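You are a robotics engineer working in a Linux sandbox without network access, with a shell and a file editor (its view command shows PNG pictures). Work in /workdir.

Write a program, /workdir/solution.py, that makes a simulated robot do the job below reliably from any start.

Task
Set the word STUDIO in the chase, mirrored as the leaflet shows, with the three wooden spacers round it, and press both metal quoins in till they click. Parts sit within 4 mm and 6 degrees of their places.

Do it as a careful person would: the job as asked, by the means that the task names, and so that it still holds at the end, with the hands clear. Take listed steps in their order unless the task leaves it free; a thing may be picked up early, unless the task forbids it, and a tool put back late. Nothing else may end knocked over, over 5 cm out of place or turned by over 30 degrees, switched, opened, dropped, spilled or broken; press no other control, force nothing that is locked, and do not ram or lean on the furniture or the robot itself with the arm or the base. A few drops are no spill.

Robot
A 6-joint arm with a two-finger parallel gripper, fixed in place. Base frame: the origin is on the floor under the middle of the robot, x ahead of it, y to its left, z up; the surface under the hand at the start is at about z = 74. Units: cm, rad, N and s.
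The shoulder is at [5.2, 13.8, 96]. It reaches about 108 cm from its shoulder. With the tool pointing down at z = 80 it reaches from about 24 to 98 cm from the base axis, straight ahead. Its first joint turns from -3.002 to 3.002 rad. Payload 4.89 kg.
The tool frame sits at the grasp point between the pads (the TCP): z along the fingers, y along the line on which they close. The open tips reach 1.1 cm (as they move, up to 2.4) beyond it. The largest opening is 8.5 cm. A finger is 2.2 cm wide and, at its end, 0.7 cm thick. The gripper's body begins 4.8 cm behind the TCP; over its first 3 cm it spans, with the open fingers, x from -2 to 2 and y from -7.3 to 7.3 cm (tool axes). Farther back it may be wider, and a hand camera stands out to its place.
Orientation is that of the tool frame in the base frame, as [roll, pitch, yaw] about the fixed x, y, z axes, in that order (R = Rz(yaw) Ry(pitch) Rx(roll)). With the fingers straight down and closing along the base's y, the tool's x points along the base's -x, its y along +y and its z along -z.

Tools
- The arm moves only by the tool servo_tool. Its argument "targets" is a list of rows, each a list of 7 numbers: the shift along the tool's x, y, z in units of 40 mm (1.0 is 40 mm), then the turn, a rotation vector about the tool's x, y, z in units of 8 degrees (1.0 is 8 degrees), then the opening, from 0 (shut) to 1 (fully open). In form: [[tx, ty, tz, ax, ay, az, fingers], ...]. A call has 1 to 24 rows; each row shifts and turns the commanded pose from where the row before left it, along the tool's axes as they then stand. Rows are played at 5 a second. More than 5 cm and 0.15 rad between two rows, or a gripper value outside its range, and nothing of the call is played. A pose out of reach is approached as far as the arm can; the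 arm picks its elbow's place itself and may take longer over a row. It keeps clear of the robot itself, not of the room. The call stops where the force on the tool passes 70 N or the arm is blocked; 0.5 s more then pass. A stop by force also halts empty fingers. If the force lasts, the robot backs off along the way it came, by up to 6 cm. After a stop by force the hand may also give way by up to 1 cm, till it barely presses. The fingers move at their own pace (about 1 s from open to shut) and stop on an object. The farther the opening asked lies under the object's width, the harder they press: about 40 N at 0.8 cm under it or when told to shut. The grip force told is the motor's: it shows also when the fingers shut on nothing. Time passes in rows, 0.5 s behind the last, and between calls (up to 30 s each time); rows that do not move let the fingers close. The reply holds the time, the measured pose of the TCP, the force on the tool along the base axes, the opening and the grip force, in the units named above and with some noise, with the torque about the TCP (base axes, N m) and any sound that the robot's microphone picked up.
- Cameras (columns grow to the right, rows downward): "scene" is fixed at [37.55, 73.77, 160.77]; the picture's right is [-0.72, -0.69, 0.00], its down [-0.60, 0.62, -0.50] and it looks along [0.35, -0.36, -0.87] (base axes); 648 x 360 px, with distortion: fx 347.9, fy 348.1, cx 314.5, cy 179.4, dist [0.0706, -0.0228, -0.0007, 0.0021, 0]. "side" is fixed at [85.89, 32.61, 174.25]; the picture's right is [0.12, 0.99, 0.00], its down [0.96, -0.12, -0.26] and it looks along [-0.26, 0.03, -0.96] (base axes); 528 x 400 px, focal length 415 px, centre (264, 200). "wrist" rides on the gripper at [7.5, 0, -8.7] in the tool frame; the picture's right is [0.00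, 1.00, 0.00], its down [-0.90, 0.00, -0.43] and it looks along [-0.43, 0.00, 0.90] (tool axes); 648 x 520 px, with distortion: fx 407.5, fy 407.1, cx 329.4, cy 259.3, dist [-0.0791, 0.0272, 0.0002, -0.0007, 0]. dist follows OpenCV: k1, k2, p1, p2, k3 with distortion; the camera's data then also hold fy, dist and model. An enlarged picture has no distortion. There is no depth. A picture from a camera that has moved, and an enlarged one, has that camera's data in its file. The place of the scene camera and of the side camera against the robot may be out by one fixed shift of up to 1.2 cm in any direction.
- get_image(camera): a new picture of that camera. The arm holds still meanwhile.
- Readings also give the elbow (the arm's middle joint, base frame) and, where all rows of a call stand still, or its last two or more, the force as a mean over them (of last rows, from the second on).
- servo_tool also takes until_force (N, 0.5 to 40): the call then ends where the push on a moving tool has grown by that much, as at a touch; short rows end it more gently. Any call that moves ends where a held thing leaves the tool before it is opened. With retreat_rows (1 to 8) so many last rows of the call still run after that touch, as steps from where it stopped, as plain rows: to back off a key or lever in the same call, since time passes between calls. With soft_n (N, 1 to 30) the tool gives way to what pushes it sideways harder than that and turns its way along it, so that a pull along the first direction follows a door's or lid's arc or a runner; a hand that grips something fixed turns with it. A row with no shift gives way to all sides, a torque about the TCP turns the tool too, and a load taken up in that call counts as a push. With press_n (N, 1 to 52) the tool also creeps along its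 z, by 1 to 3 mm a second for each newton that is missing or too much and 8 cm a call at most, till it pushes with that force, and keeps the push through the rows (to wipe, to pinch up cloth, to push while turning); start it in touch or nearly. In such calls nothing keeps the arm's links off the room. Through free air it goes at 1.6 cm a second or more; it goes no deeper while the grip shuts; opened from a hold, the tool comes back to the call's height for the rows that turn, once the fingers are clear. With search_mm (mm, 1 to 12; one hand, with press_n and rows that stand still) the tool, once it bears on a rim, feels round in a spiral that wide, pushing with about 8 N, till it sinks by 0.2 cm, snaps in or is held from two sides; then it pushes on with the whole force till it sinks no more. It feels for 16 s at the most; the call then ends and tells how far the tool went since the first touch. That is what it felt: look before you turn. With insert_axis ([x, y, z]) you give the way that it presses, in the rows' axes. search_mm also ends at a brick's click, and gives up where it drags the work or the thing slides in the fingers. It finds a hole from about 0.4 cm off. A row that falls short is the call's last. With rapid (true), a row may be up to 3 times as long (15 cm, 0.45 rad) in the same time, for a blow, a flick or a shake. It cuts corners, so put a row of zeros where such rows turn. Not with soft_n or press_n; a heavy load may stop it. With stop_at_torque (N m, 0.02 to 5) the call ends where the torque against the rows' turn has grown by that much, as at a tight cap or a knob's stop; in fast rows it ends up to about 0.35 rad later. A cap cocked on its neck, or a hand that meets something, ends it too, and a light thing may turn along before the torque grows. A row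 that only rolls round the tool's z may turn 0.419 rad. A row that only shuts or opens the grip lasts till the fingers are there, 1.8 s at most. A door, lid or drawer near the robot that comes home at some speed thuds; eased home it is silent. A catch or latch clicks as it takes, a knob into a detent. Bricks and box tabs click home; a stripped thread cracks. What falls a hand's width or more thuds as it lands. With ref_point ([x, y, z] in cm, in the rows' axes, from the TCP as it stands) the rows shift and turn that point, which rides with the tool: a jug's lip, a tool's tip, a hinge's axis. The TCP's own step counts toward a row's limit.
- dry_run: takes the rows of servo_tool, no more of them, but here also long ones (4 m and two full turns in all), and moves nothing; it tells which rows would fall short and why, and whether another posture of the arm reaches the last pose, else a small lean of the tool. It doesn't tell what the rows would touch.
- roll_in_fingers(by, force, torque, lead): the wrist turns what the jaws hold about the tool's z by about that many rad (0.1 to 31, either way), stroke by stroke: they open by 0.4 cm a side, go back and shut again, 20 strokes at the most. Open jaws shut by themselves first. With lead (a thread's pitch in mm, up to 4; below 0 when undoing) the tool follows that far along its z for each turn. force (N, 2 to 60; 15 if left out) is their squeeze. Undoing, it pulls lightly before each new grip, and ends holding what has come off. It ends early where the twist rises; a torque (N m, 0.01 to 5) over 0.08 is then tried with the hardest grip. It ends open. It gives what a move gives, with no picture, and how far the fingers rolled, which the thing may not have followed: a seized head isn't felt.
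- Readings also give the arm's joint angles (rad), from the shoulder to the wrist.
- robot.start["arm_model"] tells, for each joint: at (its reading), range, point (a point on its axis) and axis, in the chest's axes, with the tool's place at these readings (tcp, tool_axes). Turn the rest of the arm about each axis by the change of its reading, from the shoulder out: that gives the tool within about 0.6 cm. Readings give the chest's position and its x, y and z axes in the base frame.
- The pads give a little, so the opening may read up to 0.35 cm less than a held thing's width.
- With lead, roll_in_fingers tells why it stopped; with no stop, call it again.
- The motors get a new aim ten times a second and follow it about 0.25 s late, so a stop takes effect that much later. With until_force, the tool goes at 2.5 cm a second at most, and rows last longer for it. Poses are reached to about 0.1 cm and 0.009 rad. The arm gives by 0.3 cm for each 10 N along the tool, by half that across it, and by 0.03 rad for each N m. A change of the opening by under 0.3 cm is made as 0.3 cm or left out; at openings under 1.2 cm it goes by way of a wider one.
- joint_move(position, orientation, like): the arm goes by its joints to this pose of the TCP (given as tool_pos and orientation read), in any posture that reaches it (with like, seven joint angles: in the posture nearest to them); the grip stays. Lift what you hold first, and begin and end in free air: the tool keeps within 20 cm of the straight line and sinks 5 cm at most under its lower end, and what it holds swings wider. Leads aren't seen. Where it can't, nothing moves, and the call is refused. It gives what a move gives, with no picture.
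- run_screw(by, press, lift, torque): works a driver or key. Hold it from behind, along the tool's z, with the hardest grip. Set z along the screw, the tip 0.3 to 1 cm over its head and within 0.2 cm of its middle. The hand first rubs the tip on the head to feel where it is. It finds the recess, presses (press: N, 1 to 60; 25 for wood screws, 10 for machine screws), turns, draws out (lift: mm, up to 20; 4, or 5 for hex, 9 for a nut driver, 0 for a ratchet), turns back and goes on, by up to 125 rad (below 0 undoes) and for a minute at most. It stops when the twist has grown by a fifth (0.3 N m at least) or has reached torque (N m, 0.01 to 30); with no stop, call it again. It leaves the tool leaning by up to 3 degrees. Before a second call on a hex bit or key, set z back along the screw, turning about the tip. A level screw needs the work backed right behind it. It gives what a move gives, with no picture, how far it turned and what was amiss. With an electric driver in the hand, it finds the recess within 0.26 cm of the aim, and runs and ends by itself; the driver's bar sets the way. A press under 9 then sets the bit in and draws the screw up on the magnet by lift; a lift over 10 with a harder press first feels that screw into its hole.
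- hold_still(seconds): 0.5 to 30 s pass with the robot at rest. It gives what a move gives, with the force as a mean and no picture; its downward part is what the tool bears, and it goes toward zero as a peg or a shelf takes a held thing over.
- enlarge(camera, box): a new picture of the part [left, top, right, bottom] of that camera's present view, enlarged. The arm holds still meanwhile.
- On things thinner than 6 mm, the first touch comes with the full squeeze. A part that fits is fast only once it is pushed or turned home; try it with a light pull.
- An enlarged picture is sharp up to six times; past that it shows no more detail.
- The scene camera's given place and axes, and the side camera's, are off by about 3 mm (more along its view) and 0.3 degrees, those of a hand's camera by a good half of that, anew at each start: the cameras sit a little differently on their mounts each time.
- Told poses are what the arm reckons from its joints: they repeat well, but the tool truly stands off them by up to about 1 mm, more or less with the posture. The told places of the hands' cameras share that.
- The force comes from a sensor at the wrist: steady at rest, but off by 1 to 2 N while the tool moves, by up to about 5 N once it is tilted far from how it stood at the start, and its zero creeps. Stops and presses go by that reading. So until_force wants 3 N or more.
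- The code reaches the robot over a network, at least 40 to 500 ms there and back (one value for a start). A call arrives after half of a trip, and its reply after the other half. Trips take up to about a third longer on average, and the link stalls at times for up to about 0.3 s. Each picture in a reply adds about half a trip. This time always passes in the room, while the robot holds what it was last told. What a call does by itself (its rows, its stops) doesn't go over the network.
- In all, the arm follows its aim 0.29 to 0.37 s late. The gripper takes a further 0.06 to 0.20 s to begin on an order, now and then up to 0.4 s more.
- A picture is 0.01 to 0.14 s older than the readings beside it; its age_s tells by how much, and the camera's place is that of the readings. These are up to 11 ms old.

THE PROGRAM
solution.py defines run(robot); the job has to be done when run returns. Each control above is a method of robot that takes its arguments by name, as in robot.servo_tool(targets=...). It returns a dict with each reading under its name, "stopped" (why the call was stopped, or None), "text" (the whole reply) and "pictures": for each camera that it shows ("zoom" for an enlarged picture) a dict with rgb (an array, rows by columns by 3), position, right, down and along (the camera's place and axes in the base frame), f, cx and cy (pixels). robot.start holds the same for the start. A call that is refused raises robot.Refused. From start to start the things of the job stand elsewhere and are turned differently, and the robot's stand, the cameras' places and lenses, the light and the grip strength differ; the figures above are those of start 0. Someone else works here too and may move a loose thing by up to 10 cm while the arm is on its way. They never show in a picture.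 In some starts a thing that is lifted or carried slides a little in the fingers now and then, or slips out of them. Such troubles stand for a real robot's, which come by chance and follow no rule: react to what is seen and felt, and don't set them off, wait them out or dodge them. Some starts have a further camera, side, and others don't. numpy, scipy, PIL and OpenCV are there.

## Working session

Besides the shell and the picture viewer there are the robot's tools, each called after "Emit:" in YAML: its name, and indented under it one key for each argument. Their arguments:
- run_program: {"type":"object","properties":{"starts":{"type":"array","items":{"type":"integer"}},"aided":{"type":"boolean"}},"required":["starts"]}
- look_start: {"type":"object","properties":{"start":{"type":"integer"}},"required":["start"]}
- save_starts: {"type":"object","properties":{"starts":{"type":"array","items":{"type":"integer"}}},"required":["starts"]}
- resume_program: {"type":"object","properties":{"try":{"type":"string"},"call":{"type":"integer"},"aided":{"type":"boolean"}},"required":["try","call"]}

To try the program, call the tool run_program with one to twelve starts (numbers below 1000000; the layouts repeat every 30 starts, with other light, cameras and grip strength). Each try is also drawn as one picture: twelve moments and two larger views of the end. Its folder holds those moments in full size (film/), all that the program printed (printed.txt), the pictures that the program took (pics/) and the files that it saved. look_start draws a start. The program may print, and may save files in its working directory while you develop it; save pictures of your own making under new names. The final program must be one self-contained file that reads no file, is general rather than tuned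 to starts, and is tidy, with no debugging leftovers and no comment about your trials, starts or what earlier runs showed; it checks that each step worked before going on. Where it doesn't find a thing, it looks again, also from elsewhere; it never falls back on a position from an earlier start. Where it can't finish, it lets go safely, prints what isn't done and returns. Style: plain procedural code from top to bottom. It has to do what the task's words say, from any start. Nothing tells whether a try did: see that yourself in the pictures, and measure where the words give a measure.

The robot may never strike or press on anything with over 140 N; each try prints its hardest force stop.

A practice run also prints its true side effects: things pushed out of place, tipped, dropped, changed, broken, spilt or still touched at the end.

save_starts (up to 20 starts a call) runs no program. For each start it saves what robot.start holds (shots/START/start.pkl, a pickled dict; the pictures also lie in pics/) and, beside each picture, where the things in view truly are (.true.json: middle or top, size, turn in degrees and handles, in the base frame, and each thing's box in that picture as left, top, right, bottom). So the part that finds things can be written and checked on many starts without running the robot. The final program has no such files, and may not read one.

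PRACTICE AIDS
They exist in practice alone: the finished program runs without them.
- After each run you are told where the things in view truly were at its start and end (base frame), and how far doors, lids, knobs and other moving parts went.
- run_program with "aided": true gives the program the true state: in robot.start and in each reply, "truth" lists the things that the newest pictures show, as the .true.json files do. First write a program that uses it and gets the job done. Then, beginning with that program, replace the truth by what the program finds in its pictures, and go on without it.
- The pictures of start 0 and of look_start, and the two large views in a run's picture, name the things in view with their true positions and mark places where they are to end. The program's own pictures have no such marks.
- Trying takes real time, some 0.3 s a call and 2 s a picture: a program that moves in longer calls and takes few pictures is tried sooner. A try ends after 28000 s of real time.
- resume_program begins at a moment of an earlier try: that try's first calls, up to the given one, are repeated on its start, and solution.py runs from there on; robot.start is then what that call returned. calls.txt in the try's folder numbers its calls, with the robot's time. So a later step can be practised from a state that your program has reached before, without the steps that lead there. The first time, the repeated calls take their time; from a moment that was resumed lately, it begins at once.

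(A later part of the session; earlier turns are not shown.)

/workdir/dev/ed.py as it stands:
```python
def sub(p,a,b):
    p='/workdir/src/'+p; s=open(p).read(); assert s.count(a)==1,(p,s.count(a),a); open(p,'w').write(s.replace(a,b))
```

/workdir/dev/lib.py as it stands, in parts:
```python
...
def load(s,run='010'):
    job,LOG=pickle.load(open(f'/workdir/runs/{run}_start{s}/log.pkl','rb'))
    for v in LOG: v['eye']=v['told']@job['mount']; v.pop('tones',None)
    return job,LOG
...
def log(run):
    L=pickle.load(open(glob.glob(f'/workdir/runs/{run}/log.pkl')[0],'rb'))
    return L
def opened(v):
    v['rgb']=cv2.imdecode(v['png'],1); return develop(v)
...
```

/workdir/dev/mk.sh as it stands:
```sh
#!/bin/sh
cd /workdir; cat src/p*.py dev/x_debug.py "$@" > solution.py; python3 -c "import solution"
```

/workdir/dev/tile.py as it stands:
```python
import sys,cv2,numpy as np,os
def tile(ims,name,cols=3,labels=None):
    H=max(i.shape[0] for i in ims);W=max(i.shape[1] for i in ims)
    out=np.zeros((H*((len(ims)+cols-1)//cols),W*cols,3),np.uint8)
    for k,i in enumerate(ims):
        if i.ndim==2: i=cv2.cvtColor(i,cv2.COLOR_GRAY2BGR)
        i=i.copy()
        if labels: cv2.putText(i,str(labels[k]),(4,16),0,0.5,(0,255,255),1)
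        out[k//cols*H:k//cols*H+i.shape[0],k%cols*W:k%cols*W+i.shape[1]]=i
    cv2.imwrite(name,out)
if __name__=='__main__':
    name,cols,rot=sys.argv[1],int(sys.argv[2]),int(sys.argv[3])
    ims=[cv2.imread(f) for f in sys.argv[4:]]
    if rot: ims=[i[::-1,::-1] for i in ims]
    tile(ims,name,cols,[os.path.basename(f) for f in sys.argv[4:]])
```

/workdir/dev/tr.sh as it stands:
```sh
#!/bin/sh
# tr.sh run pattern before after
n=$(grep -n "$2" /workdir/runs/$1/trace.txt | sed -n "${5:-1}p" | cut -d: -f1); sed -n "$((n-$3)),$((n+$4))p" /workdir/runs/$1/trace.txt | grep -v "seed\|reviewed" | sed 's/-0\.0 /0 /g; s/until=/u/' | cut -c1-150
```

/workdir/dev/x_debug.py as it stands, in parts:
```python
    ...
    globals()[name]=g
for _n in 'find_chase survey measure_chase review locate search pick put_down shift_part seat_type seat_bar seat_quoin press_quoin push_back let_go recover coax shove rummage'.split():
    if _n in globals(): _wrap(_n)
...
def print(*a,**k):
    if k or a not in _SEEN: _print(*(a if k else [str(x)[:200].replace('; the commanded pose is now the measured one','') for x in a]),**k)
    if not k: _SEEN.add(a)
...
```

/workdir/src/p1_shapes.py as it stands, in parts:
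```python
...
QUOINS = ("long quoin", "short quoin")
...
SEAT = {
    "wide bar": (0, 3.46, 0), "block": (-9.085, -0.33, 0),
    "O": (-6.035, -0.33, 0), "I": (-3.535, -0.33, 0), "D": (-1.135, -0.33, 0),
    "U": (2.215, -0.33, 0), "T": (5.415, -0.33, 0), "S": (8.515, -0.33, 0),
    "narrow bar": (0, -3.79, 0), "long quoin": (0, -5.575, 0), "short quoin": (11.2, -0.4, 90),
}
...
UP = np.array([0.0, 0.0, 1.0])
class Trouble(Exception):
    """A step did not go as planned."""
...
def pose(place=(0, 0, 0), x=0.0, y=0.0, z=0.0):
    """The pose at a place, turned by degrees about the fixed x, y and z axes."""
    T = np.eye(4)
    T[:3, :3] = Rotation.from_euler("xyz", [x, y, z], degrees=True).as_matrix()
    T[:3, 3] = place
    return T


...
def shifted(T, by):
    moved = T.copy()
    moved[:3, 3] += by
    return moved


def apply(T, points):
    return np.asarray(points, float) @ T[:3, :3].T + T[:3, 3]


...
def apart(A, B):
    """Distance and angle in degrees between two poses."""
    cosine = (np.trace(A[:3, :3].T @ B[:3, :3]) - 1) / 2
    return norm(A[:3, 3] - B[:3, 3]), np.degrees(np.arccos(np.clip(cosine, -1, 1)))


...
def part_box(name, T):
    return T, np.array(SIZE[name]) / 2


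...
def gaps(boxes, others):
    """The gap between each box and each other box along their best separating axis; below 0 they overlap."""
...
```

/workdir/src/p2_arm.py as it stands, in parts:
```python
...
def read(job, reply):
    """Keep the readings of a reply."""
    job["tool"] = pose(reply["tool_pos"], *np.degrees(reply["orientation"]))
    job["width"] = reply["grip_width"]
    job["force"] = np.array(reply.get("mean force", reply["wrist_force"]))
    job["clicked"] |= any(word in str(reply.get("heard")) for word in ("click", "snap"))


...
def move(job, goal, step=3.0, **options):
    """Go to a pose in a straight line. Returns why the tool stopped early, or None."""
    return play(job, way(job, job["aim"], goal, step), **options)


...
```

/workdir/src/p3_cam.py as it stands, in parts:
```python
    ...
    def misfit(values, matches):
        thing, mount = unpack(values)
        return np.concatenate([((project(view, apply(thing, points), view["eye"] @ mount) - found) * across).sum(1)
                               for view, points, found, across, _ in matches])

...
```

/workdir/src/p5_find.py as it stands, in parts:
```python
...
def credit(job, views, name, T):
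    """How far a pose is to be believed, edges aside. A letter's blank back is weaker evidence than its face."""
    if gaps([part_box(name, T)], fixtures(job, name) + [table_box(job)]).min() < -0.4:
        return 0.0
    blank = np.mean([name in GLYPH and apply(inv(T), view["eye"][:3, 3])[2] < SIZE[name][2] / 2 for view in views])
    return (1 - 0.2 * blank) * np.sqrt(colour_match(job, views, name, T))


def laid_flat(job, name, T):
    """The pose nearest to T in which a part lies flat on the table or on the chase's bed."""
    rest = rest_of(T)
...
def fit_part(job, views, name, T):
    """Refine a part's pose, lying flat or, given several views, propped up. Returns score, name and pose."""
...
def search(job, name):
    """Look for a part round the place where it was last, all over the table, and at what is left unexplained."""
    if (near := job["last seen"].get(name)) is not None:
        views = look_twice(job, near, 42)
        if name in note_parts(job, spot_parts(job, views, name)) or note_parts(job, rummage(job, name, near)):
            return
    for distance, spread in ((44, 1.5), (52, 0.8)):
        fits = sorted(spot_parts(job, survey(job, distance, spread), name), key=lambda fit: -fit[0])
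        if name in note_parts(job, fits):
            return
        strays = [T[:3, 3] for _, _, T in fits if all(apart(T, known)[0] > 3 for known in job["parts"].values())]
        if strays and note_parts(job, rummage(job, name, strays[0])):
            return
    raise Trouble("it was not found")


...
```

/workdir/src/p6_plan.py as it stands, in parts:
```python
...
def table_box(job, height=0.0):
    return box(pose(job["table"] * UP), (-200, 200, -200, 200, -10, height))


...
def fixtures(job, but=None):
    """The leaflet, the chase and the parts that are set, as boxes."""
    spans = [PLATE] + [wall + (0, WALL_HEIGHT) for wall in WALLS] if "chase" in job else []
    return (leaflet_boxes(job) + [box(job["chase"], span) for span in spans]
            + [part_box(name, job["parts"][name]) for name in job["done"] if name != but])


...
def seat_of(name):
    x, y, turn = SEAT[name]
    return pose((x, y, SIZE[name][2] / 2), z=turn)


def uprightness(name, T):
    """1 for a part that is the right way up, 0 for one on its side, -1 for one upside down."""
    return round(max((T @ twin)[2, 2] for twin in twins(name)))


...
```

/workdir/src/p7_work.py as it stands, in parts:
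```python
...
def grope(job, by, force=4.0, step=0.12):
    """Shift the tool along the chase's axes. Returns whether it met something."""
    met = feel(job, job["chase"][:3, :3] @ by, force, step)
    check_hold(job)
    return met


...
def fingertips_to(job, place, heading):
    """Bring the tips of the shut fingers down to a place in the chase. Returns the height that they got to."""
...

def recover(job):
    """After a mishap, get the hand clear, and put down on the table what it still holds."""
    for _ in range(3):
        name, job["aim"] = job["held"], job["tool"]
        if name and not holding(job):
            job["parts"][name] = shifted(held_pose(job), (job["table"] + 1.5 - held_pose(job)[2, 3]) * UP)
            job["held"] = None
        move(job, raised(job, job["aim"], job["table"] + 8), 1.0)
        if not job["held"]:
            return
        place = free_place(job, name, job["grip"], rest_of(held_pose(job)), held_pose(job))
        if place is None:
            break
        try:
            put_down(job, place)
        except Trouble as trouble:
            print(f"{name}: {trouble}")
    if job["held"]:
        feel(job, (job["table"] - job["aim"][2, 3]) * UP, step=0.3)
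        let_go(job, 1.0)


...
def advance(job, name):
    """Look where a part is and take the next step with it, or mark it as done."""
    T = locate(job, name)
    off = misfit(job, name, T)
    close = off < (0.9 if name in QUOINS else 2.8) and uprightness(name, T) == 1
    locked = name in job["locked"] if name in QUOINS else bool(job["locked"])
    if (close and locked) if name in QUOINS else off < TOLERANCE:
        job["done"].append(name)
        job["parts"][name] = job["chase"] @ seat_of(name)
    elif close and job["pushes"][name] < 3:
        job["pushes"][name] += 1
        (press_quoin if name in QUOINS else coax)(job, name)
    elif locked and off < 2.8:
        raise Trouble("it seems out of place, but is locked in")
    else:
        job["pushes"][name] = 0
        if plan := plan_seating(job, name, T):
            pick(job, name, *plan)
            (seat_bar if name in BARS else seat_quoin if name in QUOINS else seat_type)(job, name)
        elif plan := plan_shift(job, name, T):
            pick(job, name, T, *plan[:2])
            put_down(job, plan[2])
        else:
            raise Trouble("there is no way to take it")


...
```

Emit:
run_program:
  starts: [214,216,221,223,224,227]
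  aided: true

```text
start 214: the program ran to its end; ended at 1357 s after 631 calls; force stops 0; side effects: none; picture: runs/026_start214/film.png
truly, at the start (base frame, cm): wide furniture bar middle [85.9, 33.8, 74.9], turned -91.0 degrees; narrow furniture bar middle [51.0, 33.9, 74.9], turned -90.0 degrees; short furniture block middle [80.1, 44.9, 74.9], turned 53.0 degrees; letter o block middle [69.6, 8.5, 75.2], turned 95.0 degrees; letter i block middle [70.1, -9.1, 75.2], turned -172.0 degrees; letter d block middle [50.5, 12.7, 75.2], turned 157.0 degrees; letter u block middle [82.1, 60.4, 75.2], turned 14.0 degrees; letter t block middle [60.8, 49.6, 75.2], turned -29.0 degrees; letter s block middle [74.2, 54.6, 75.2], turned 170.0 degrees; short spring quoin middle [53.5, 2.7, 74.8], turned -113.0 degrees; long spring quoin middle [81.9, 9.1, 74.8], turned -118.0 degrees
truly, at the end (base frame, cm): wide furniture bar middle [71.4, 30.0, 75.7], turned -90.0 degrees; narrow furniture bar middle [64.3, 30.0, 75.7], turned -90.0 degrees; short furniture block middle [67.6, 39.1, 75.7], turned 90.0 degrees; letter o block middle [67.6, 36.0, 76.0], turned 90.0 degrees; letter i block middle [67.6, 33.5, 76.0], turned 90.0 degrees; letter d block middle [67.6, 31.1, 76.0], turned -90.0 degrees; letter u block middle [67.6, 27.8, 76.0], turned -90.0 degrees; letter t block middle [67.7, 24.6, 76.0], turned -90.0 degrees; letter s block middle [67.7, 21.5, 76.0], turned -90.0 degrees; short spring quoin middle [67.6, 18.9, 75.9], turned 90.0 degrees; long spring quoin middle [62.4, 30.0, 75.9], turned -90.0 degrees; letter n block middle [68.0, 60.0, 75.2], turned -88.0 degrees; leaflet middle [102.1, 37.8, 87.3], turned -89.0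 degrees; letter l block middle [58.5, -2.5, 75.2], turned -92.0 degrees
wide bar: test drop
I: test drop
U: test drop
narrow bar: test drop
STUDIO is set and both quoins are pressed in.
END done 11 clicks 2 calls 631 t 1357.0 cpu 94

start 216: the program ran to its end; ended at 1405 s after 695 calls; force stops 0; side effects: none; picture: runs/026_start216/film.png
truly, at the start (base frame, cm): wide furniture bar middle [66.2, 15.3, 74.9], turned 103.0 degrees; narrow furniture bar middle [37.9, 25.5, 74.9], turned 97.0 degrees; short furniture block middle [65.9, 36.4, 74.9], turned -162.0 degrees; letter o block middle [66.9, -2.3, 75.2], turned 91.0 degrees; letter i block middle [39.6, 7.4, 75.2], turned -62.0 degrees; letter d block middle [47.6, -13.0, 75.2], turned 125.0 degrees; letter u block middle [37.6, 43.1, 75.2], turned -87.0 degrees; letter t block middle [39.2, 63.5, 75.2], turned 68.0 degrees; letter s block middle [44.6, 50.8, 75.2], turned 102.0 degrees; short spring quoin middle [79.3, -0.3, 74.8], turned 33.0 degrees; long spring quoin middle [67.0, -12.2, 74.8], turned -176.0 degrees; letter l block middle [43.5, -2.5, 75.2], turned -92.0 degrees; leaflet middle [86.0, 28.7, 87.3], turned -91.0 degrees
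truly, at the end (base frame, cm): wide furniture bar middle [56.5, 30.0, 75.7], turned 90.0 degrees; narrow furniture bar middle [49.0, 30.0, 76.5], turned 90.0 degrees; short furniture block middle [52.7, 39.1, 75.7], turned -90.0 degrees; letter o block middle [52.7, 36.0, 76.0], turned 90.0 degrees; letter i block middle [52.7, 33.5, 76.0], turned -90.0 degrees; letter d block middle [52.7, 31.1, 76.0], turned -90.0 degrees; letter u block middle [52.7, 27.8, 76.0], turned -90.0 degrees; letter t block middle [52.7, 24.5, 76.0], turned -90.0 degrees; letter s block middle [52.7, 21.4, 76.0], turned -90.0 degrees; short spring quoin middle [79.3, -0.3, 74.8], turned 33.0 degrees; long spring quoin middle [67.0, -12.2, 74.8], turned -176.0 degrees; letter n block middle [53.0, 60.0, 75.2], turned -88.0 degrees; letter l block middle [43.5, -2.5, 75.2], turned -92.0 degrees; leaflet middle [86.0, 28.7, 87.3], turned -91.0 degrees
wide bar: test drop
block: test drop
O: it is no longer where it was
D: test drop
U: test drop
S: test drop
narrow bar: test drop
narrow bar: the fingers did not get hold of it
narrow bar: there is no way to take it
Giving up: the narrow bar could not be set
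Not done: narrow bar, long quoin, short quoin
END done 8 clicks 0 calls 695 t 1405.3 cpu 175

start 221: the program ran to its end; ended at 4362 s after 1300 calls; force stops 0; side effects: tf foot on the floor; picture: runs/026_start221/film.png
truly, at the start (base frame, cm): wide furniture bar middle [74.7, 38.7, 74.9], turned 107.0 degrees; narrow furniture bar middle [49.7, 30.8, 74.9], turned 96.0 degrees; short furniture block middle [70.4, 63.4, 74.9], turned 91.0 degrees; letter o block middle [70.4, 9.4, 75.2], turned -53.0 degrees; letter i block middle [47.8, 11.6, 75.2], turned 83.0 degrees; letter d block middle [70.5, -1.2, 75.2], turned 140.0 degrees; letter u block middle [52.4, 61.7, 75.2], turned -3.0 degrees; letter t block middle [49.3, 49.7, 75.2], turned 171.0 degrees; letter s block middle [43.8, 31.9, 75.2], turned 4.0 degrees; short spring quoin middle [46.5, -6.7, 74.8], turned 15.0 degrees; long spring quoin middle [57.4, 8.5, 74.8], turned -115.0 degrees; letter l block middle [53.5, -2.5, 75.2], turned -92.0 degrees
truly, at the end (base frame, cm): wide furniture bar middle [66.4, 30.1, 75.7], turned -90.0 degrees; narrow furniture bar middle [31.1, 16.2, 0.8], turned -120.0 degrees; short furniture block middle [62.6, 39.1, 75.7], turned 90.0 degrees; letter o block middle [62.6, 36.0, 76.0], turned -90.0 degrees; letter i block middle [62.6, 33.5, 76.0], turned 90.0 degrees; letter d block middle [62.6, 31.1, 76.0], turned -90.0 degrees; letter u block middle [62.6, 27.8, 76.0], turned -90.0 degrees; letter t block middle [62.6, 24.6, 76.0], turned -90.0 degrees; letter s block middle [62.7, 21.5, 76.0], turned -90.0 degrees; short spring quoin middle [46.5, -6.7, 74.8], turned 15.0 degrees; long spring quoin middle [57.4,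 8.5, 74.8], turned -115.0 degrees
wide bar: test drop
D: test drop
T: test drop
narrow bar: test drop
narrow bar: it was not found
CRASH servo_tool(targets=rows, **options)
  File "solution.py", line 1487, in call
    if _N[0]>1300: raise RuntimeError('too long')
                   ^^^^^^^^^^^^^^^^^^^^^^^^^^^^^^
RuntimeError: too long

END done 8 clicks 0 calls 1301 t 4361.7 cpu 2049

start 223: the program ran to its end; ended at 1162 s after 694 calls; force stops 0; side effects: none; picture: runs/026_start223/film.png
truly, at the start (base frame, cm): wide furniture bar middle [75.5, 30.4, 74.9], turned -71.0 degrees; narrow furniture bar middle [55.3, 53.9, 74.9], turned -154.0 degrees; short furniture block middle [79.3, 51.4, 74.9], turned -16.0 degrees; letter o block middle [50.0, 12.4, 75.2], turned 61.0 degrees; letter i block middle [77.5, -3.4, 75.2], turned 59.0 degrees; letter d block middle [73.1, 7.2, 75.2], turned -143.0 degrees; letter u block middle [49.1, 30.4, 75.2], turned -22.0 degrees; letter t block middle [61.6, 75.5, 75.2], turned -48.0 degrees; letter s block middle [53.9, 75.6, 75.2], turned 57.0 degrees; short spring quoin middle [74.5, 14.9, 74.8], turned -38.0 degrees; long spring quoin middle [65.6, 2.5, 74.8], turned -70.0 degrees; letter l block middle [53.5, 2.5, 75.2], turned -92.0 degrees
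truly, at the end (base frame, cm): 
wide bar: test drop
block: it is no longer where it was
O: test drop
I: test drop
S: test drop
narrow bar: test drop
long quoin: stopped in row 19: the held thing left the tool
STUDIO is set and both quoins are pressed in.
END done 11 clicks 2 calls 694 t 1161.7 cpu 105

start 224: the program ran to its end; ended at 1478 s after 736 calls; force stops 0; side effects: none; picture: runs/026_start224/film.png
truly, at the start (base frame, cm): wide furniture bar middle [75.0, 42.6, 74.9], turned 130.0 degrees; narrow furniture bar middle [47.1, 32.0, 74.9], turned -92.0 degrees; short furniture block middle [72.6, 61.1, 74.9], turned -20.0 degrees; letter o block middle [54.9, 4.8, 75.2], turned 76.0 degrees; letter i block middle [76.4, -9.0, 75.2], turned -60.0 degrees; letter d block middle [86.6, -8.3, 75.2], turned -75.0 degrees; letter u block middle [55.2, 61.2, 75.2], turned 158.0 degrees; letter t block middle [51.4, 50.8, 75.2], turned 51.0 degrees; letter s block middle [59.5, 50.0, 75.2], turned 48.0 degrees; short spring quoin middle [61.2, 8.7, 74.8], turned -168.0 degrees; long spring quoin middle [60.3, -9.7, 74.8], turned 62.0 degrees; letter l block middle [53.5, -2.5, 75.2], turned -92.0 degrees
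truly, at the end (base frame, cm): wide furniture bar middle [66.5, 30.0, 75.7], turned 90.0 degrees; narrow furniture bar middle [59.3, 30.0, 75.7], turned -90.0 degrees; short furniture block middle [62.7, 39.1, 75.7], turned -90.0 degrees; letter o block middle [62.7, 36.0, 76.0], turned 90.0 degrees; letter i block middle [62.7, 33.5, 76.0], turned -90.0 degrees; letter d block middle [62.7, 31.1, 76.0], turned -90.0 degrees; letter u block middle [62.7, 27.8, 76.0], turned -90.0 degrees; letter t block middle [62.7, 24.6, 76.0], turned -90.0 degrees; letter s block middle [62.7, 21.5, 76.0], turned -90.0 degrees; short spring quoin middle [62.6, 18.8, 75.9], turned -90.0 degrees; long spring quoin middle [57.4, 30.0, 75.9], turned 90.0 degrees; letter n block middle [63.0, 60.0, 75.2], turned -88.0 degrees; letter l block middle [53.5, -2.5, 75.2], turned -92.0 degrees; leaflet middle [98.3, 22.4, 87.3], turned -93.0 degrees
wide bar: test drop
D: test drop
narrow bar: test drop
narrow bar: there is no way to take it
long quoin: test drop
STUDIO is set and both quoins are pressed in.
END done 11 clicks 2 calls 736 t 1477.4 cpu 107

start 227: the program ran to its end; ended at 1230 s after 603 calls; force stops 0; side effects: none; picture: runs/026_start227/film.png
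truly, at the start (base frame, cm): wide furniture bar middle [72.6, 29.0, 74.9], turned 110.0 degrees; narrow furniture bar middle [43.7, 54.5, 74.9], turned -102.0 degrees; short furniture block middle [70.2, 56.4, 74.9], turned 28.0 degrees; letter o block middle [53.9, 12.1, 75.2], turned 168.0 degrees; letter i block middle [67.0, 0.8, 75.2], turned 80.0 degrees; letter d block middle [64.2, 9.2, 75.2], turned -120.0 degrees; letter u block middle [74.5, 49.1, 75.2], turned -11.0 degrees; letter t block middle [60.3, 54.7, 75.2], turned -165.0 degrees; letter s block middle [71.6, 67.3, 75.2], turned -58.0 degrees; short spring quoin middle [45.3, 11.2, 74.8], turned -70.0 degrees; long spring quoin middle [79.9, -0.1, 74.8], turned -72.0 degrees; letter l block middle [48.5, 2.5, 75.2], turned -92.0 degrees
truly, at the end (base frame, cm): wide furniture bar middle [61.5, 35.0, 75.7], turned 90.0 degrees; narrow furniture bar middle [54.3, 35.0, 75.7], turned -90.0 degrees; short furniture block middle [57.7, 44.1, 75.7], turned 90.0 degrees; letter o block middle [57.7, 41.0, 76.0], turned -90.0 degrees; letter i block middle [57.7, 38.5, 76.0], turned 90.0 degrees; letter d block middle [57.7, 36.1, 76.0], turned -90.0 degrees; letter u block middle [57.7, 32.8, 76.0], turned -90.0 degrees; letter t block middle [57.7, 29.6, 76.0], turned -90.0 degrees; letter s block middle [57.7, 26.4, 76.0], turned -90.0 degrees; short spring quoin middle [57.6, 23.8, 75.9], turned -90.0 degrees; long spring quoin middle [52.4, 35.0, 75.9], turned 90.0 degrees; letter n block middle [58.0, 65.0, 75.2], turned -88.0 degrees; leaflet middle [91.3, 43.9, 87.3], turned -97.0 degrees; letter l block middle [48.5, 2.5, 75.2], turned -92.0 degrees
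wide bar: test drop
D: test drop
U: test drop
narrow bar: test drop
long quoin: test drop
STUDIO is set and both quoins are pressed in.
END done 11 clicks 2 calls 603 t 1230.3 cpu 102
```

```bash
cd /workdir; grep -n "FORCED\|TROUBLE\|locate ->\|coax\|put_down\|pick " runs/026_start221/trace.txt | sed -n '/narrow bar/,$p' | cut -c1-140 | head -12; echo; grep -n "FORCED\|TROUBLE\|locate ->\|coax\|put_down\|pick " runs/026_start216/trace.txt | sed -n '/narrow bar/,$p' | cut -c1-140 | head -22; sh dev/tr.sh 026_start216 "did not get hold" 3 0; grep -B3 "no way to take" runs/026_start224/trace.txt | grep "locate ->"; cd dev; python3 - <<'E'
from lib import *
L=log('026_start216'); t=L[-1]['truth']['narrow bar']; print({k:v for k,v in t.items() if k!='box'})
E
```

```text
456:438  pick narrow bar [49.60 30.84 74.90 | 0.0 0.0 -84.1] [2.00 0.00 2.75 | 180.0 0.0 0.0] 3.50
461:445   FORCED DROP narrow bar [-0.31 -10.22 5.63 | -0.2 0.2 3.5]
463:448   !!! TROUBLE test drop
501:496    !!! TROUBLE it was not found
537:539    !!! TROUBLE it was not found
573:584    !!! TROUBLE it was not found
609:628    !!! TROUBLE it was not found
645:672    !!! TROUBLE it was not found
681:716    !!! TROUBLE it was not found
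717:760    !!! TROUBLE it was not found
753:803    !!! TROUBLE it was not found
789:847    !!! TROUBLE it was not found

501:495  pick narrow bar [37.93 25.50 74.98 | 0.0 0.0 -83.0] [2.00 0.00 2.75 | 180.0 0.0 0.0] 3.50
506:502   FORCED DROP narrow bar [0.75 -4.30 5.66 | 0.1 -0.2 0.0]
507:505   !!! TROUBLE test drop
516:510  locate -> [48.83 29.27 76.69 | 99.7 0.9 88.5]
518:510  pick narrow bar [48.83 29.27 76.69 | 99.7 0.9 88.5] [0.00 2.78 -0.80 | 74.0 0.0 0.0] 3.70
523:517   !!! TROUBLE the fingers did not get hold of it
532:522  locate -> [48.99 29.34 76.70 | -107.3 -1.4 -89.7]
534:522  pick narrow bar [48.99 29.34 76.70 | -107.3 -1.4 -89.7] [0.00 -2.64 -1.18 | -66.0 0.0 0.0] 3.70
539:528   !!! TROUBLE the fingers did not get hold of it
548:533  locate -> [48.96 29.29 76.72 | -109.8 -1.0 -89.5]
550:533  pick narrow bar [48.96 29.29 76.72 | -109.8 -1.0 -89.5] [3.00 -2.64 -1.18 | -66.0 0.0 0.0] 3.70
554:539   !!! TROUBLE the fingers did not get hold of it
563:544  locate -> [48.91 29.28 76.84 | 113.2 1.3 90.7]
565:544  pick narrow bar [48.91 29.28 76.84 | 113.2 1.3 90.7] [0.00 2.64 -1.18 | 66.0 0.0 0.0] 3.70
569:551   !!! TROUBLE the fingers did not get hold of it
577:556  locate -> [48.88 29.37 76.67 | 118.0 2.1 89.9]
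579:556  !!! TROUBLE there is no way to take it
587:561  locate -> [48.88 29.35 76.66 | 117.8 2.0 89.9]
589:561  !!! TROUBLE there is no way to take it
597:566  locate -> [48.86 29.38 76.73 | 118.0 1.9 89.9]
599:566  !!! TROUBLE there is no way to take it
607:571  locate -> [48.85 29.36 76.72 | 118.0 1.8 89.9]
513   last look 0.91 0.06
514   . u5 tool [0.60 -4.41 4.76 | 173.3 0.6 178.4] F [-2.2  0.3  0.7] w 3.68 
515   .  tool [0.58 -4.52 4.94 | 173.3 0.9 178.7] F [-1.9 -1.2  4. ] w 0.96 stopped in row 2: the held thing left the tool; the commanded pose is now 
517   !!! TROUBLE the fingers did not get hold of it
613  locate -> [59.34 29.99 75.67 | 90.0 0.0 89.8]
618  locate -> [59.35 29.98 75.67 | -90.0 0.0 -90.2]
{'name': 'narrow furniture bar', 'centre': [49.1, 30.0, 76.5], 'size': [20.6, 1.7, 1.9], 'yaw': 90.0, 'tilt': 102, 'foot_top_z': [75.5, 77.5]}
```

```bash
cd /workdir/dev; cat > t36.py <<'E'
from lib import *
from multiprocessing import Pool
def do(run):
    L=log(run); out=[]; i=0
    while i<len(L)-1:
        a,b=L[i],L[i+1]; i+=1
        if a['tag'].split('/')[-1]!='locate' or b['tag']!=a['tag']: continue
        i+=1; job=b['job']; n=next(n for n in SEAT if n not in job['done']); t=b['truth'].get(n)
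        if n!='narrow bar' or n not in job['parts'] or not t or t['tilt']%90: continue
        if norm(job['parts'][n][:3,3]-t['centre'])>1.6: continue
        views=[opened(dict(a)),opened(dict(b))]
        T=pose(t['centre'],z=t['yaw'])@pose(x=t['tilt'])
        g=fit_part(job,views,n,T)[0]; w=fit_part(job,views,n,T@pose(x=90))[0]
        out.append(('seated' if misfit(job,n,T)<0.5 else 'table%d'%(t['tilt']%180) if t['centre'][2]<75.2 else 'rim',round(g/max(w,.01),2)))
    return out
if __name__=='__main__':
    runs=[os.path.basename(p) for k in '016 017 018 019 024 025 026'.split() for p in sorted(glob.glob(f'/workdir/runs/{k}*'))]
    with Pool(2) as P: R=sorted(sum(P.map(do,runs,1),[]))
    for k in sorted({r[0] for r in R}): v=[r[1] for r in R if r[0]==k]; print(k,len(v),*v[:12],'median',np.median(v))
E
timeout 575 python3 t36.py
```

```text
rim 24 0.65 1.25 1.26 1.27 1.31 1.55 1.57 1.89 1.9 1.93 1.94 1.94 median 1.9449999999999998
seated 55 0.84 0.92 0.93 0.97 0.99 1.0 1.0 1.02 1.03 1.03 1.04 1.06 median 1.18
table0 65 1.11 1.17 1.21 1.29 1.32 1.34 1.36 1.36 1.36 1.36 1.37 1.38 median 1.5
table90 25 1.16 1.17 1.18 1.18 1.19 1.24 1.42 1.42 1.44 1.56 1.56 1.59 median 1.66
```

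```bash
cd /workdir/dev; python3 - <<'E'
from ed import sub
sub('p5_find.py','''    """How far a pose is to be believed, edges aside. A letter's blank back is weaker evidence than its face."""
    if gaps([part_box(name, T)], fixtures(job, name) + [table_box(job)]).min() < -0.4:
        return 0.0
''','''    """How far a pose is to be believed, edges aside.

    The narrow bar does not fit its slot on its side, and a letter's blank back is weaker evidence than its face.
    """
    if gaps([part_box(name, T)], fixtures(job, name) + [table_box(job)]).min() < -0.4:
        return 0.0
    if name == "narrow bar" and uprightness(name, T) < 1 and apart(T, job["chase"] @ seat_of(name))[0] < 0.4:
        return 0.0
''')
sub('p5_find.py','''    raise Trouble("it was not found")''','''    job["steps"][name] += 4  # a vain search weighs more than other steps
    raise Trouble("it was not found")''')
sub('p7_work.py','''def recover(job):''','''def wedged(job, name, T):
    """Whether the narrow bar lies on its side over its slot, where no finger gets between it and the letters."""
    x, y, _ = apply(inv(job["chase"] @ seat_of(name)), T[:3, 3])
    return name == "narrow bar" and uprightness(name, T) < 1 and abs(x) < 5 and abs(y) < 0.7


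def drag_out(job, name):
    """Press the fingertips lightly on a bar and draw it towards the front of the chase."""
    x, y, z = apply(inv(job["chase"]), job["parts"][name][:3, 3])
    front = -job["chase"][:3, 1]
    if fingertips_to(job, (x, y - 1.3, z), 0) > z + 0.3:
        move(job, shifted(job["aim"], 1.6 * front), 0.08, press_n=4)
    move(job, shifted(job["aim"], 3 * UP))
    job["parts"][name] = shifted(job["parts"][name], front)


def recover(job):''')
sub('p7_work.py','''    elif close and job["pushes"][name] < 3:
        job["pushes"][name] += 1
        (press_quoin if name in QUOINS else coax)(job, name)''','''    elif (close or wedged(job, name, T)) and job["pushes"][name] < 3:
        job["pushes"][name] += 1
        (press_quoin if name in QUOINS else coax if close else drag_out)(job, name)''')
E
cat > mkres.py <<'E'
# mkres.py RUN CALL: build a solution that carries on with the logged job state
import pickle,sys,base64,os
L=pickle.load(open(f'/workdir/runs/{sys.argv[1]}/log.pkl','rb'))
j=next(e for e in L if e['call']>int(sys.argv[2]))['job']
open('/tmp/x_res.py','w').write(f'''
import base64
def prepare(job):
    old=pickle.loads(base64.b64decode({base64.b64encode(pickle.dumps(j))!r}))
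    job.update({{k:v for k,v in old.items() if k not in("tool","aim","width","force","steps","pushes","locked")}}); job["opening"]=job["width"]
''')
os.system('sh /workdir/dev/mk.sh /tmp/x_res.py')
E
python3 mkres.py 026_start216 506
```

```text
(no output)
```

Emit:
resume_program:
  try: "026_start216"
  call: 506
  aided: true

```text
start 216: the program crashed; ended at 1008 s after 0 calls; force stops 0; side effects: none; picture: runs/027_start216/film.png
truly, at the start (base frame, cm): wide furniture bar middle [66.2, 15.3, 74.9], turned 103.0 degrees; narrow furniture bar middle [37.9, 25.5, 74.9], turned 97.0 degrees; short furniture block middle [65.9, 36.4, 74.9], turned -162.0 degrees; letter o block middle [66.9, -2.3, 75.2], turned 91.0 degrees; letter i block middle [39.6, 7.4, 75.2], turned -62.0 degrees; letter d block middle [47.6, -13.0, 75.2], turned 125.0 degrees; letter u block middle [37.6, 43.1, 75.2], turned -87.0 degrees; letter t block middle [39.2, 63.5, 75.2], turned 68.0 degrees; letter s block middle [44.6, 50.8, 75.2], turned 102.0 degrees; short spring quoin middle [79.3, -0.3, 74.8], turned 33.0 degrees; long spring quoin middle [67.0, -12.2, 74.8], turned -176.0 degrees; letter l block middle [43.5, -2.5, 75.2], turned -92.0 degrees; leaflet middle [86.0, 28.7, 87.3], turned -91.0 degrees
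truly, at the end (base frame, cm): wide furniture bar middle [56.4, 30.0, 75.7], turned 90.0 degrees; narrow furniture bar middle [48.9, 29.3, 76.6], turned 88.0 degrees; short furniture block middle [52.7, 39.1, 75.7], turned -90.0 degrees; letter o block middle [52.7, 36.0, 76.0], turned 90.0 degrees; letter i block middle [52.6, 33.5, 76.0], turned -90.0 degrees; letter d block middle [52.6, 31.1, 76.0], turned -90.0 degrees; letter u block middle [52.6, 27.8, 76.0], turned -90.0 degrees; letter t block middle [52.7, 24.6, 76.0], turned -90.0 degrees; letter s block middle [52.7, 21.4, 76.0], turned -90.0 degrees; short spring quoin middle [79.3, -0.3, 74.8], turned 33.0 degrees; long spring quoin middle [67.0, -12.2, 74.8], turned -176.0 degrees; letter l block middle [43.5, -2.5, 75.2], turned -92.0 degrees; letter n block middle [53.0, 60.0, 75.2], turned -88.0 degrees; leaflet middle [86.0, 28.7, 87.3], turned -91.0 degrees
CRASH y", line 1470, in new_job
    job["camera"] = inv(job["tool"]) @ as_view(start["pictures"]["wrist"])["eye"]
                                               ~~~~~~~~~~~~~~~~~^^^^^^^^^
KeyError: 'wrist'

Traceback (most recent call last):
  File "solution.py", line 1587, in run
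    print('END done',len(_J[0]['done']),'clicks',_C[0],'calls',_N[0],'t',_T[0],'cpu',round(time.process_time()-t0))
                         ~~~~~^^^^^^^^
TypeError: 'NoneType' object is not subscriptable
```

```bash
cd /workdir/dev; python3 - <<'E'
s=open('mkres.py').read()
s=s.replace("def prepare(job):","""_nj=new_job
def new_job(robot):
    robot.start={{"arm_model":{{"point":[[0,0,0]]}},"chest position":[0,0,96],**robot.start,"pictures":robot.get_image(camera="wrist")["pictures"]}}
    return _nj(robot)
def prepare(job):""")
open('mkres.py','w').write(s)
E
sed -i "s/coax shove rummage/coax drag_out shove rummage/" x_debug.py; python3 mkres.py 026_start216 506
```

```text
(no output)
```

Emit:
resume_program:
  try: "026_start216"
  call: 506
  aided: true

```text
start 216: the program ran to its end; ended at 1699 s after 339 calls; force stops 0; side effects: none; picture: runs/028_start216/film.png
truly, at the start (base frame, cm): wide furniture bar middle [66.2, 15.3, 74.9], turned 103.0 degrees; narrow furniture bar middle [37.9, 25.5, 74.9], turned 97.0 degrees; short furniture block middle [65.9, 36.4, 74.9], turned -162.0 degrees; letter o block middle [66.9, -2.3, 75.2], turned 91.0 degrees; letter i block middle [39.6, 7.4, 75.2], turned -62.0 degrees; letter d block middle [47.6, -13.0, 75.2], turned 125.0 degrees; letter u block middle [37.6, 43.1, 75.2], turned -87.0 degrees; letter t block middle [39.2, 63.5, 75.2], turned 68.0 degrees; letter s block middle [44.6, 50.8, 75.2], turned 102.0 degrees; short spring quoin middle [79.3, -0.3, 74.8], turned 33.0 degrees; long spring quoin middle [67.0, -12.2, 74.8], turned -176.0 degrees; letter l block middle [43.5, -2.5, 75.2], turned -92.0 degrees; leaflet middle [86.0, 28.7, 87.3], turned -91.0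 degrees
truly, at the end (base frame, cm): wide furniture bar middle [56.5, 30.0, 75.7], turned 90.0 degrees; narrow furniture bar middle [49.3, 30.0, 75.7], turned -90.0 degrees; short furniture block middle [52.7, 39.1, 75.7], turned -90.0 degrees; letter o block middle [52.7, 36.0, 76.0], turned 90.0 degrees; letter i block middle [52.7, 33.5, 76.0], turned -90.0 degrees; letter d block middle [52.7, 31.1, 76.0], turned -90.0 degrees; letter u block middle [52.7, 27.7, 76.0], turned -90.0 degrees; letter t block middle [52.7, 24.5, 76.0], turned -90.0 degrees; letter s block middle [52.7, 21.4, 76.0], turned -90.0 degrees; short spring quoin middle [52.6, 18.8, 75.9], turned -90.0 degrees; long spring quoin middle [47.4, 30.0, 75.9], turned -90.0 degrees; leaflet middle [86.0, 28.7, 87.3], turned -91.0 degrees; letter n block middle [53.0, 60.0, 75.2], turned -88.0 degrees; letter l block middle [43.5, -2.5, 75.2], turned -92.0 degrees
narrow bar: stopped in row 5: the held thing left the tool
narrow bar: the fingers did not get hold of it
STUDIO is set and both quoins are pressed in.
END done 11 clicks 2 calls 339 t 1698.5 cpu 54
```

Emit:
resume_program:
  try: "026_start216"
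  call: 557
  aided: true

```text
start 216: the program ran to its end; ended at 1801 s after 326 calls; force stops 0; side effects: none; picture: runs/029_start216/film.png
truly, at the start (base frame, cm): wide furniture bar middle [66.2, 15.3, 74.9], turned 103.0 degrees; narrow furniture bar middle [37.9, 25.5, 74.9], turned 97.0 degrees; short furniture block middle [65.9, 36.4, 74.9], turned -162.0 degrees; letter o block middle [66.9, -2.3, 75.2], turned 91.0 degrees; letter i block middle [39.6, 7.4, 75.2], turned -62.0 degrees; letter d block middle [47.6, -13.0, 75.2], turned 125.0 degrees; letter u block middle [37.6, 43.1, 75.2], turned -87.0 degrees; letter t block middle [39.2, 63.5, 75.2], turned 68.0 degrees; letter s block middle [44.6, 50.8, 75.2], turned 102.0 degrees; short spring quoin middle [79.3, -0.3, 74.8], turned 33.0 degrees; long spring quoin middle [67.0, -12.2, 74.8], turned -176.0 degrees; letter l block middle [43.5, -2.5, 75.2], turned -92.0 degrees; leaflet middle [86.0, 28.7, 87.3], turned -91.0 degrees
truly, at the end (base frame, cm): wide furniture bar middle [56.5, 30.0, 75.7], turned 90.0 degrees; narrow furniture bar middle [49.3, 30.0, 75.7], turned 90.0 degrees; short furniture block middle [52.7, 39.1, 75.7], turned -90.0 degrees; letter o block middle [52.7, 36.0, 76.0], turned 90.0 degrees; letter i block middle [52.7, 33.5, 76.0], turned -90.0 degrees; letter d block middle [52.7, 31.1, 76.0], turned -90.0 degrees; letter u block middle [52.7, 27.7, 76.0], turned -90.0 degrees; letter t block middle [52.7, 24.5, 76.0], turned -90.0 degrees; letter s block middle [52.7, 21.4, 76.0], turned -90.0 degrees; short spring quoin middle [79.3, -0.3, 74.8], turned 33.0 degrees; long spring quoin middle [67.0, -12.2, 74.8],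 turned -176.0 degrees; letter l block middle [43.5, -2.5, 75.2], turned -92.0 degrees; leaflet middle [86.0, 28.7, 87.3], turned -91.0 degrees; letter n block middle [53.0, 60.0, 75.2], turned -88.0 degrees
narrow bar: the fingers did not get hold of it
narrow bar: there is no way to take it
narrow bar: it is no longer where it was
Giving up: the narrow bar could not be set
Not done: narrow bar, long quoin, short quoin
END done 8 clicks 0 calls 326 t 1801.0 cpu 53
```

```bash
cd /workdir; for r in 028_start216 029_start216; do echo == $r; grep "TROUBLE\|locate ->\|coax\|put_down\|drag_out\|seat_bar" runs/$r/trace.txt | sed 's/narrow bar//; s/!!! TROUBLE/!/; s/locate ->//; s/put_down.*/put/; s/the fingers did not get hold of it/nohold/' | cut -c1-50 | cut -d' ' -f2- | head -52 | tr -s ' ' | tr '\n' ' '; echo; done; sh dev/tr.sh 028_start216 drag_out 0 3
```

```text
== 028_start216
 [48.82 29.25 76.65 | 99.5 1.1 88.5]  drag_out   [49.06 29.31 76.66 | 91.7 0.3 89.5]  drag_out   [49.13 29.30 76.68 | 91.4 0.1 89.9]  drag_out   [49.12 29.31 76.72 | 91.8 0.3 90.0]  put  [37.90 29.93 74.88 | -90.0 0.0 -89.8]  put  [38.60 30.01 74.88 | 90.0 0.0 89.9]  put  [37.09 29.88 74.98 | 0.0 0.0 89.3]  seat_bar   ! stopped in row 5: the held thing left the   [48.63 29.21 76.76 | 95.7 0.2 87.2]  drag_out   [48.82 29.25 76.78 | 93.5 0.6 88.3]  drag_out   [49.02 29.33 76.67 | 99.8 0.7 90.1]  drag_out   [49.12 29.38 76.65 | 91.6 0.0 90.0]  ! nohold  [49.03 29.39 76.72 | 102.4 1.3 90.2]  drag_out   [48.84 29.32 76.86 | 71.5 0.3 89.7]  drag_out   [48.61 29.34 76.76 | 48.3 1.5 88.4]  coax   [49.21 29.97 75.78 | 0.0 0.0 89.9]  [66.92 -12.21 74.88 | 90.0 0.0 -175.6]  put  [68.06 -9.03 75.08 | 0.0 0.0 150.1]  [47.49 30.02 75.88 | 0.0 0.0 -90.3]  [47.45 29.99 75.88 | 0.0 0.0 89.7]  [79.27 -0.29 74.88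 | 90.0 0.0 -56.8]  put  [79.99 0.00 75.08 | 0.0 0.0 14.9]  [52.63 18.73 75.88 | 0.0 0.0 -179.7]  [52.56 18.83 75.88 | 0.0 0.0 0.3] 
== 029_start216
 [48.84 29.37 76.72 | 22.8 2.2 89.9]  coax   [49.09 29.96 76.48 | 93.7 0.0 90.0]  drag_out   [49.10 29.98 76.57 | 92.2 -0.0 90.0]  drag_out   [49.12 29.97 76.65 | 91.7 -0.2 89.9]  ! nohold  [49.02 30.07 76.51 | 100.2 0.2 89.9]  drag_out   [48.91 29.98 76.49 | 107.6 -0.0 89.9]  drag_out   [48.92 29.97 76.54 | 108.1 -0.1 89.9]  drag_out   [48.91 29.95 76.44 | 109.7 -0.0 89.9]  ! there is no way to take it  [48.92 30.00 76.52 | 109.5 -0.0 89.9]  drag_out   [48.89 29.96 76.50 | 110.4 -0.1 89.9]  drag_out   [48.90 29.94 76.59 | 111.0 -0.1 89.9]  drag_out   [48.82 29.94 76.78 | 21.1 0.1 90.0]  ! it is no longer where it was  [48.87 30.06 76.45 | 114.7 0.3 89.9]  drag_out   [48.87 29.92 76.54 | 114.2 -0.1 89.9]  drag_out   [48.91 29.93 76.86 | 113.2 0.7 90.1]  drag_out   [49.24 29.93 77.22 | -1.2 0.1 90.0]  ! nohold  [48.78 29.96 76.52 | 29.2 -0.3 90.0]  coax   [49.10 29.95 76.56 | 93.4 -0.1 90.0]  drag_out   [49.04 29.93 76.75 | 86.2 0.1 90.0]  drag_out   [48.90 29.92 76.86 | -3.3 0.1 89.9]  ! nohold  [48.88 30.04 76.56 | 54.2 0.5 89.9]  coax   [48.94 29.90 76.73 | -24.6 -0.2 -90.0]  coax  
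5  drag_out narrow bar
9   . u4.0 tool [0.74 -5.43 4.91 | 179.8 -0.1 -0.2] F [-2.2  0.7  1.4] w 0.0 TOUCH
10   . press=4 tool [0.71 -6.93 3.36 | -179.9 0 -0.2] F [-1.   3.4  5. ] w 0.0 
11  locate narrow bar
```

```bash
cd /workdir/dev; python3 - <<'E'
p='/workdir/src/p7_work.py'; s=open(p).read()
a=s.index('def drag_out('); b=s.index('def recover(')
s=s[:a]+'''def swing_out(job, name):
    """Push one end of the narrow bar to the front, from over the block or from beyond the last letter."""
    x = apply(inv(job["chase"]), job["parts"][name][:3, 3])[0]
    end = SEAT["block"][0] if x < 1.2 else x + 9.9
    if fingertips_to(job, (end, -1.3, 2.05), -90) > 2.3:
        raise Trouble("the fingers can't get behind it")
    grope(job, (0, -3.8, 0), 8.0, 0.2)
    move(job, shifted(job["aim"], 3 * UP))
    job["parts"][name] = job["chase"] @ pose((x, -5.4, 1.85), x=90, z=-10 * np.sign(end))


'''+s[b:]
s=s.replace('drag_out','swing_out')
open(p,'w').write(s)
E
sed -i "s/drag_out/swing_out/" x_debug.py; python3 mkres.py 026_start216 506
```

```text
(no output)
```

Emit:
resume_program:
  try: "026_start216"
  call: 506
  aided: true

```text
start 216: the program ran to its end; ended at 1512 s after 253 calls; force stops 0; side effects: none; picture: runs/030_start216/film.png
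truly, at the start (base frame, cm): wide furniture bar middle [66.2, 15.3, 74.9], turned 103.0 degrees; narrow furniture bar middle [37.9, 25.5, 74.9], turned 97.0 degrees; short furniture block middle [65.9, 36.4, 74.9], turned -162.0 degrees; letter o block middle [66.9, -2.3, 75.2], turned 91.0 degrees; letter i block middle [39.6, 7.4, 75.2], turned -62.0 degrees; letter d block middle [47.6, -13.0, 75.2], turned 125.0 degrees; letter u block middle [37.6, 43.1, 75.2], turned -87.0 degrees; letter t block middle [39.2, 63.5, 75.2], turned 68.0 degrees; letter s block middle [44.6, 50.8, 75.2], turned 102.0 degrees; short spring quoin middle [79.3, -0.3, 74.8], turned 33.0 degrees; long spring quoin middle [67.0, -12.2, 74.8], turned -176.0 degrees; letter l block middle [43.5, -2.5, 75.2], turned -92.0 degrees; leaflet middle [86.0, 28.7, 87.3], turned -91.0 degrees
truly, at the end (base frame, cm): wide furniture bar middle [56.5, 30.0, 75.7], turned 90.0 degrees; narrow furniture bar middle [49.2, 30.0, 75.7], turned -90.0 degrees; short furniture block middle [52.7, 39.1, 75.7], turned -90.0 degrees; letter o block middle [52.7, 36.0, 76.0], turned 90.0 degrees; letter i block middle [52.7, 33.5, 76.0], turned -90.0 degrees; letter d block middle [52.7, 31.1, 76.0], turned -90.0 degrees; letter u block middle [52.7, 27.8, 76.0], turned -90.0 degrees; letter t block middle [52.7, 24.6, 76.0], turned -90.0 degrees; letter s block middle [52.7, 21.4, 76.0], turned -90.0 degrees; short spring quoin middle [52.6, 18.8, 75.9], turned -90.0 degrees; long spring quoin middle [47.4, 30.0, 75.9], turned -90.0 degrees; leaflet middle [86.0, 28.7, 87.3], turned -91.0 degrees; letter n block middle [53.0, 60.0, 75.2], turned -88.0 degrees; letter l block middle [43.5, -2.5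, 75.2], turned -92.0 degrees
short quoin: stopped in row 1: the held thing left the tool
short quoin: stopped in row 7: the held thing left the tool
STUDIO is set and both quoins are pressed in.
END done 11 clicks 2 calls 253 t 1511.8 cpu 44
```

Emit:
resume_program:
  try: "026_start216"
  call: 557
  aided: true

```text
start 216: the program ran to its end; ended at 1678 s after 270 calls; force stops 0; side effects: none; picture: runs/031_start216/film.png
truly, at the start (base frame, cm): wide furniture bar middle [66.2, 15.3, 74.9], turned 103.0 degrees; narrow furniture bar middle [37.9, 25.5, 74.9], turned 97.0 degrees; short furniture block middle [65.9, 36.4, 74.9], turned -162.0 degrees; letter o block middle [66.9, -2.3, 75.2], turned 91.0 degrees; letter i block middle [39.6, 7.4, 75.2], turned -62.0 degrees; letter d block middle [47.6, -13.0, 75.2], turned 125.0 degrees; letter u block middle [37.6, 43.1, 75.2], turned -87.0 degrees; letter t block middle [39.2, 63.5, 75.2], turned 68.0 degrees; letter s block middle [44.6, 50.8, 75.2], turned 102.0 degrees; short spring quoin middle [79.3, -0.3, 74.8], turned 33.0 degrees; long spring quoin middle [67.0, -12.2, 74.8], turned -176.0 degrees; letter l block middle [43.5, -2.5, 75.2], turned -92.0 degrees; leaflet middle [86.0, 28.7, 87.3], turned -91.0 degrees
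truly, at the end (base frame, cm): wide furniture bar middle [56.5, 30.0, 75.7], turned 90.0 degrees; narrow furniture bar middle [49.2, 30.0, 75.7], turned -90.0 degrees; short furniture block middle [52.7, 39.1, 75.7], turned -90.0 degrees; letter o block middle [52.7, 36.0, 76.0], turned 90.0 degrees; letter i block middle [52.7, 33.5, 76.0], turned -90.0 degrees; letter d block middle [52.7, 31.1, 76.0], turned -90.0 degrees; letter u block middle [52.7, 27.8, 76.0], turned -90.0 degrees; letter t block middle [52.7, 24.6, 76.0], turned -90.0 degrees; letter s block middle [52.7, 21.4, 76.0], turned -90.0 degrees; short spring quoin middle [52.6, 18.8, 75.9], turned -90.0 degrees; long spring quoin middle [47.4, 30.0, 75.9], turned -90.0 degrees; leaflet middle [86.0, 28.7, 87.3], turned -91.0 degrees; letter n block middle [53.0, 60.0, 75.2], turned -88.0 degrees; letter l block middle [43.5, -2.5, 75.2], turned -92.0 degrees
narrow bar: the fingers did not get hold of it
narrow bar: stopped in row 2: the held thing left the tool
STUDIO is set and both quoins are pressed in.
END done 11 clicks 2 calls 270 t 1677.6 cpu 72
```

```bash
cd /workdir; for r in 030_start216 031_start216; do echo == $r; sed '/locate long quoin/,$d' runs/$r/trace.txt | grep "TROUBLE\|locate ->\|coax\|put_down\|swing_out\|seat_bar\|search" | sed 's/narrow bar//; s/!!! TROUBLE/!/; s/locate ->//; s/put_down.*/put/; s/the fingers did not get hold of it/nohold/' | cut -c1-50 | cut -d' ' -f2- | head -40 | tr -s ' ' | tr '\n' ' '; echo; done
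```

```text
== 030_start216
 [48.82 29.27 76.65 | 99.5 0.8 88.5]  swing_out   [47.41 29.24 76.73 | 88.7 0.4 99.8]  put  [37.06 29.96 74.98 | 0.0 0.0 89.9]  seat_bar   [49.18 29.97 75.78 | 0.0 0.0 -90.1] 
== 031_start216
 search   [48.86 29.36 76.75 | -117.8 -1.9 -90.1]  swing_out   [48.18 29.38 76.80 | 88.7 0.2 88.5]  ! nohold  [48.65 29.45 76.73 | 18.5 2.0 88.5]  coax   [49.09 29.98 76.57 | 93.5 -0.3 89.9]  swing_out   [49.00 30.07 76.77 | 82.9 0.5 89.9]  swing_out   [49.04 30.08 76.81 | 69.6 1.1 89.5]  put  [39.03 30.05 74.88 | 90.0 0.0 89.5]  put  ! stopped in row 2: the held thing left the   [36.77 29.95 74.98 | 0.0 0.0 83.9]  seat_bar   [49.17 29.99 75.78 | 0.0 0.0 89.8] 
```

```bash
cd /workdir; cat src/p*.py > solution.py; python3 -c "import solution"; awk 'length>120{print "long: "FNR}' solution.py; wc -l solution.py; grep -n -i "truth\|open(\|pickle\|debug\|trial\|imwrite" solution.py; python3 - <<'E'
import ast,re
s=open('/workdir/solution.py').read(); t=ast.parse(s)
for n in t.body:
    if isinstance(n,ast.FunctionDef):
        if len(re.findall(r'\b'+n.name+r'\b',s))<2: print('unused function',n.name)
        loads={x.id for x in ast.walk(n) if isinstance(x,ast.Name) and isinstance(x.ctx,ast.Load)}
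        stores={x.id for x in ast.walk(n) if isinstance(x,ast.Name) and isinstance(x.ctx,ast.Store)}|{a.arg for x in ast.walk(n) if isinstance(x,ast.arguments) for a in x.args}
        if stores-loads-{'_'}: print('unused names',n.name,stores-loads-{'_'})
        import solution,builtins
        inner={x.name for x in ast.walk(n) if isinstance(x,(ast.FunctionDef,ast.ExceptHandler))}
        if (u:=loads-stores-inner-set(dir(solution))-set(dir(builtins))): print('undefined',n.name,u)
E
md5sum solution.py
```

```text
1488 solution.py
undefined play {'options'}
undefined move {'options'}
unused names coax {'y'}
c48c1bb750bc98c4c694894f7c2755a8  solution.py
```

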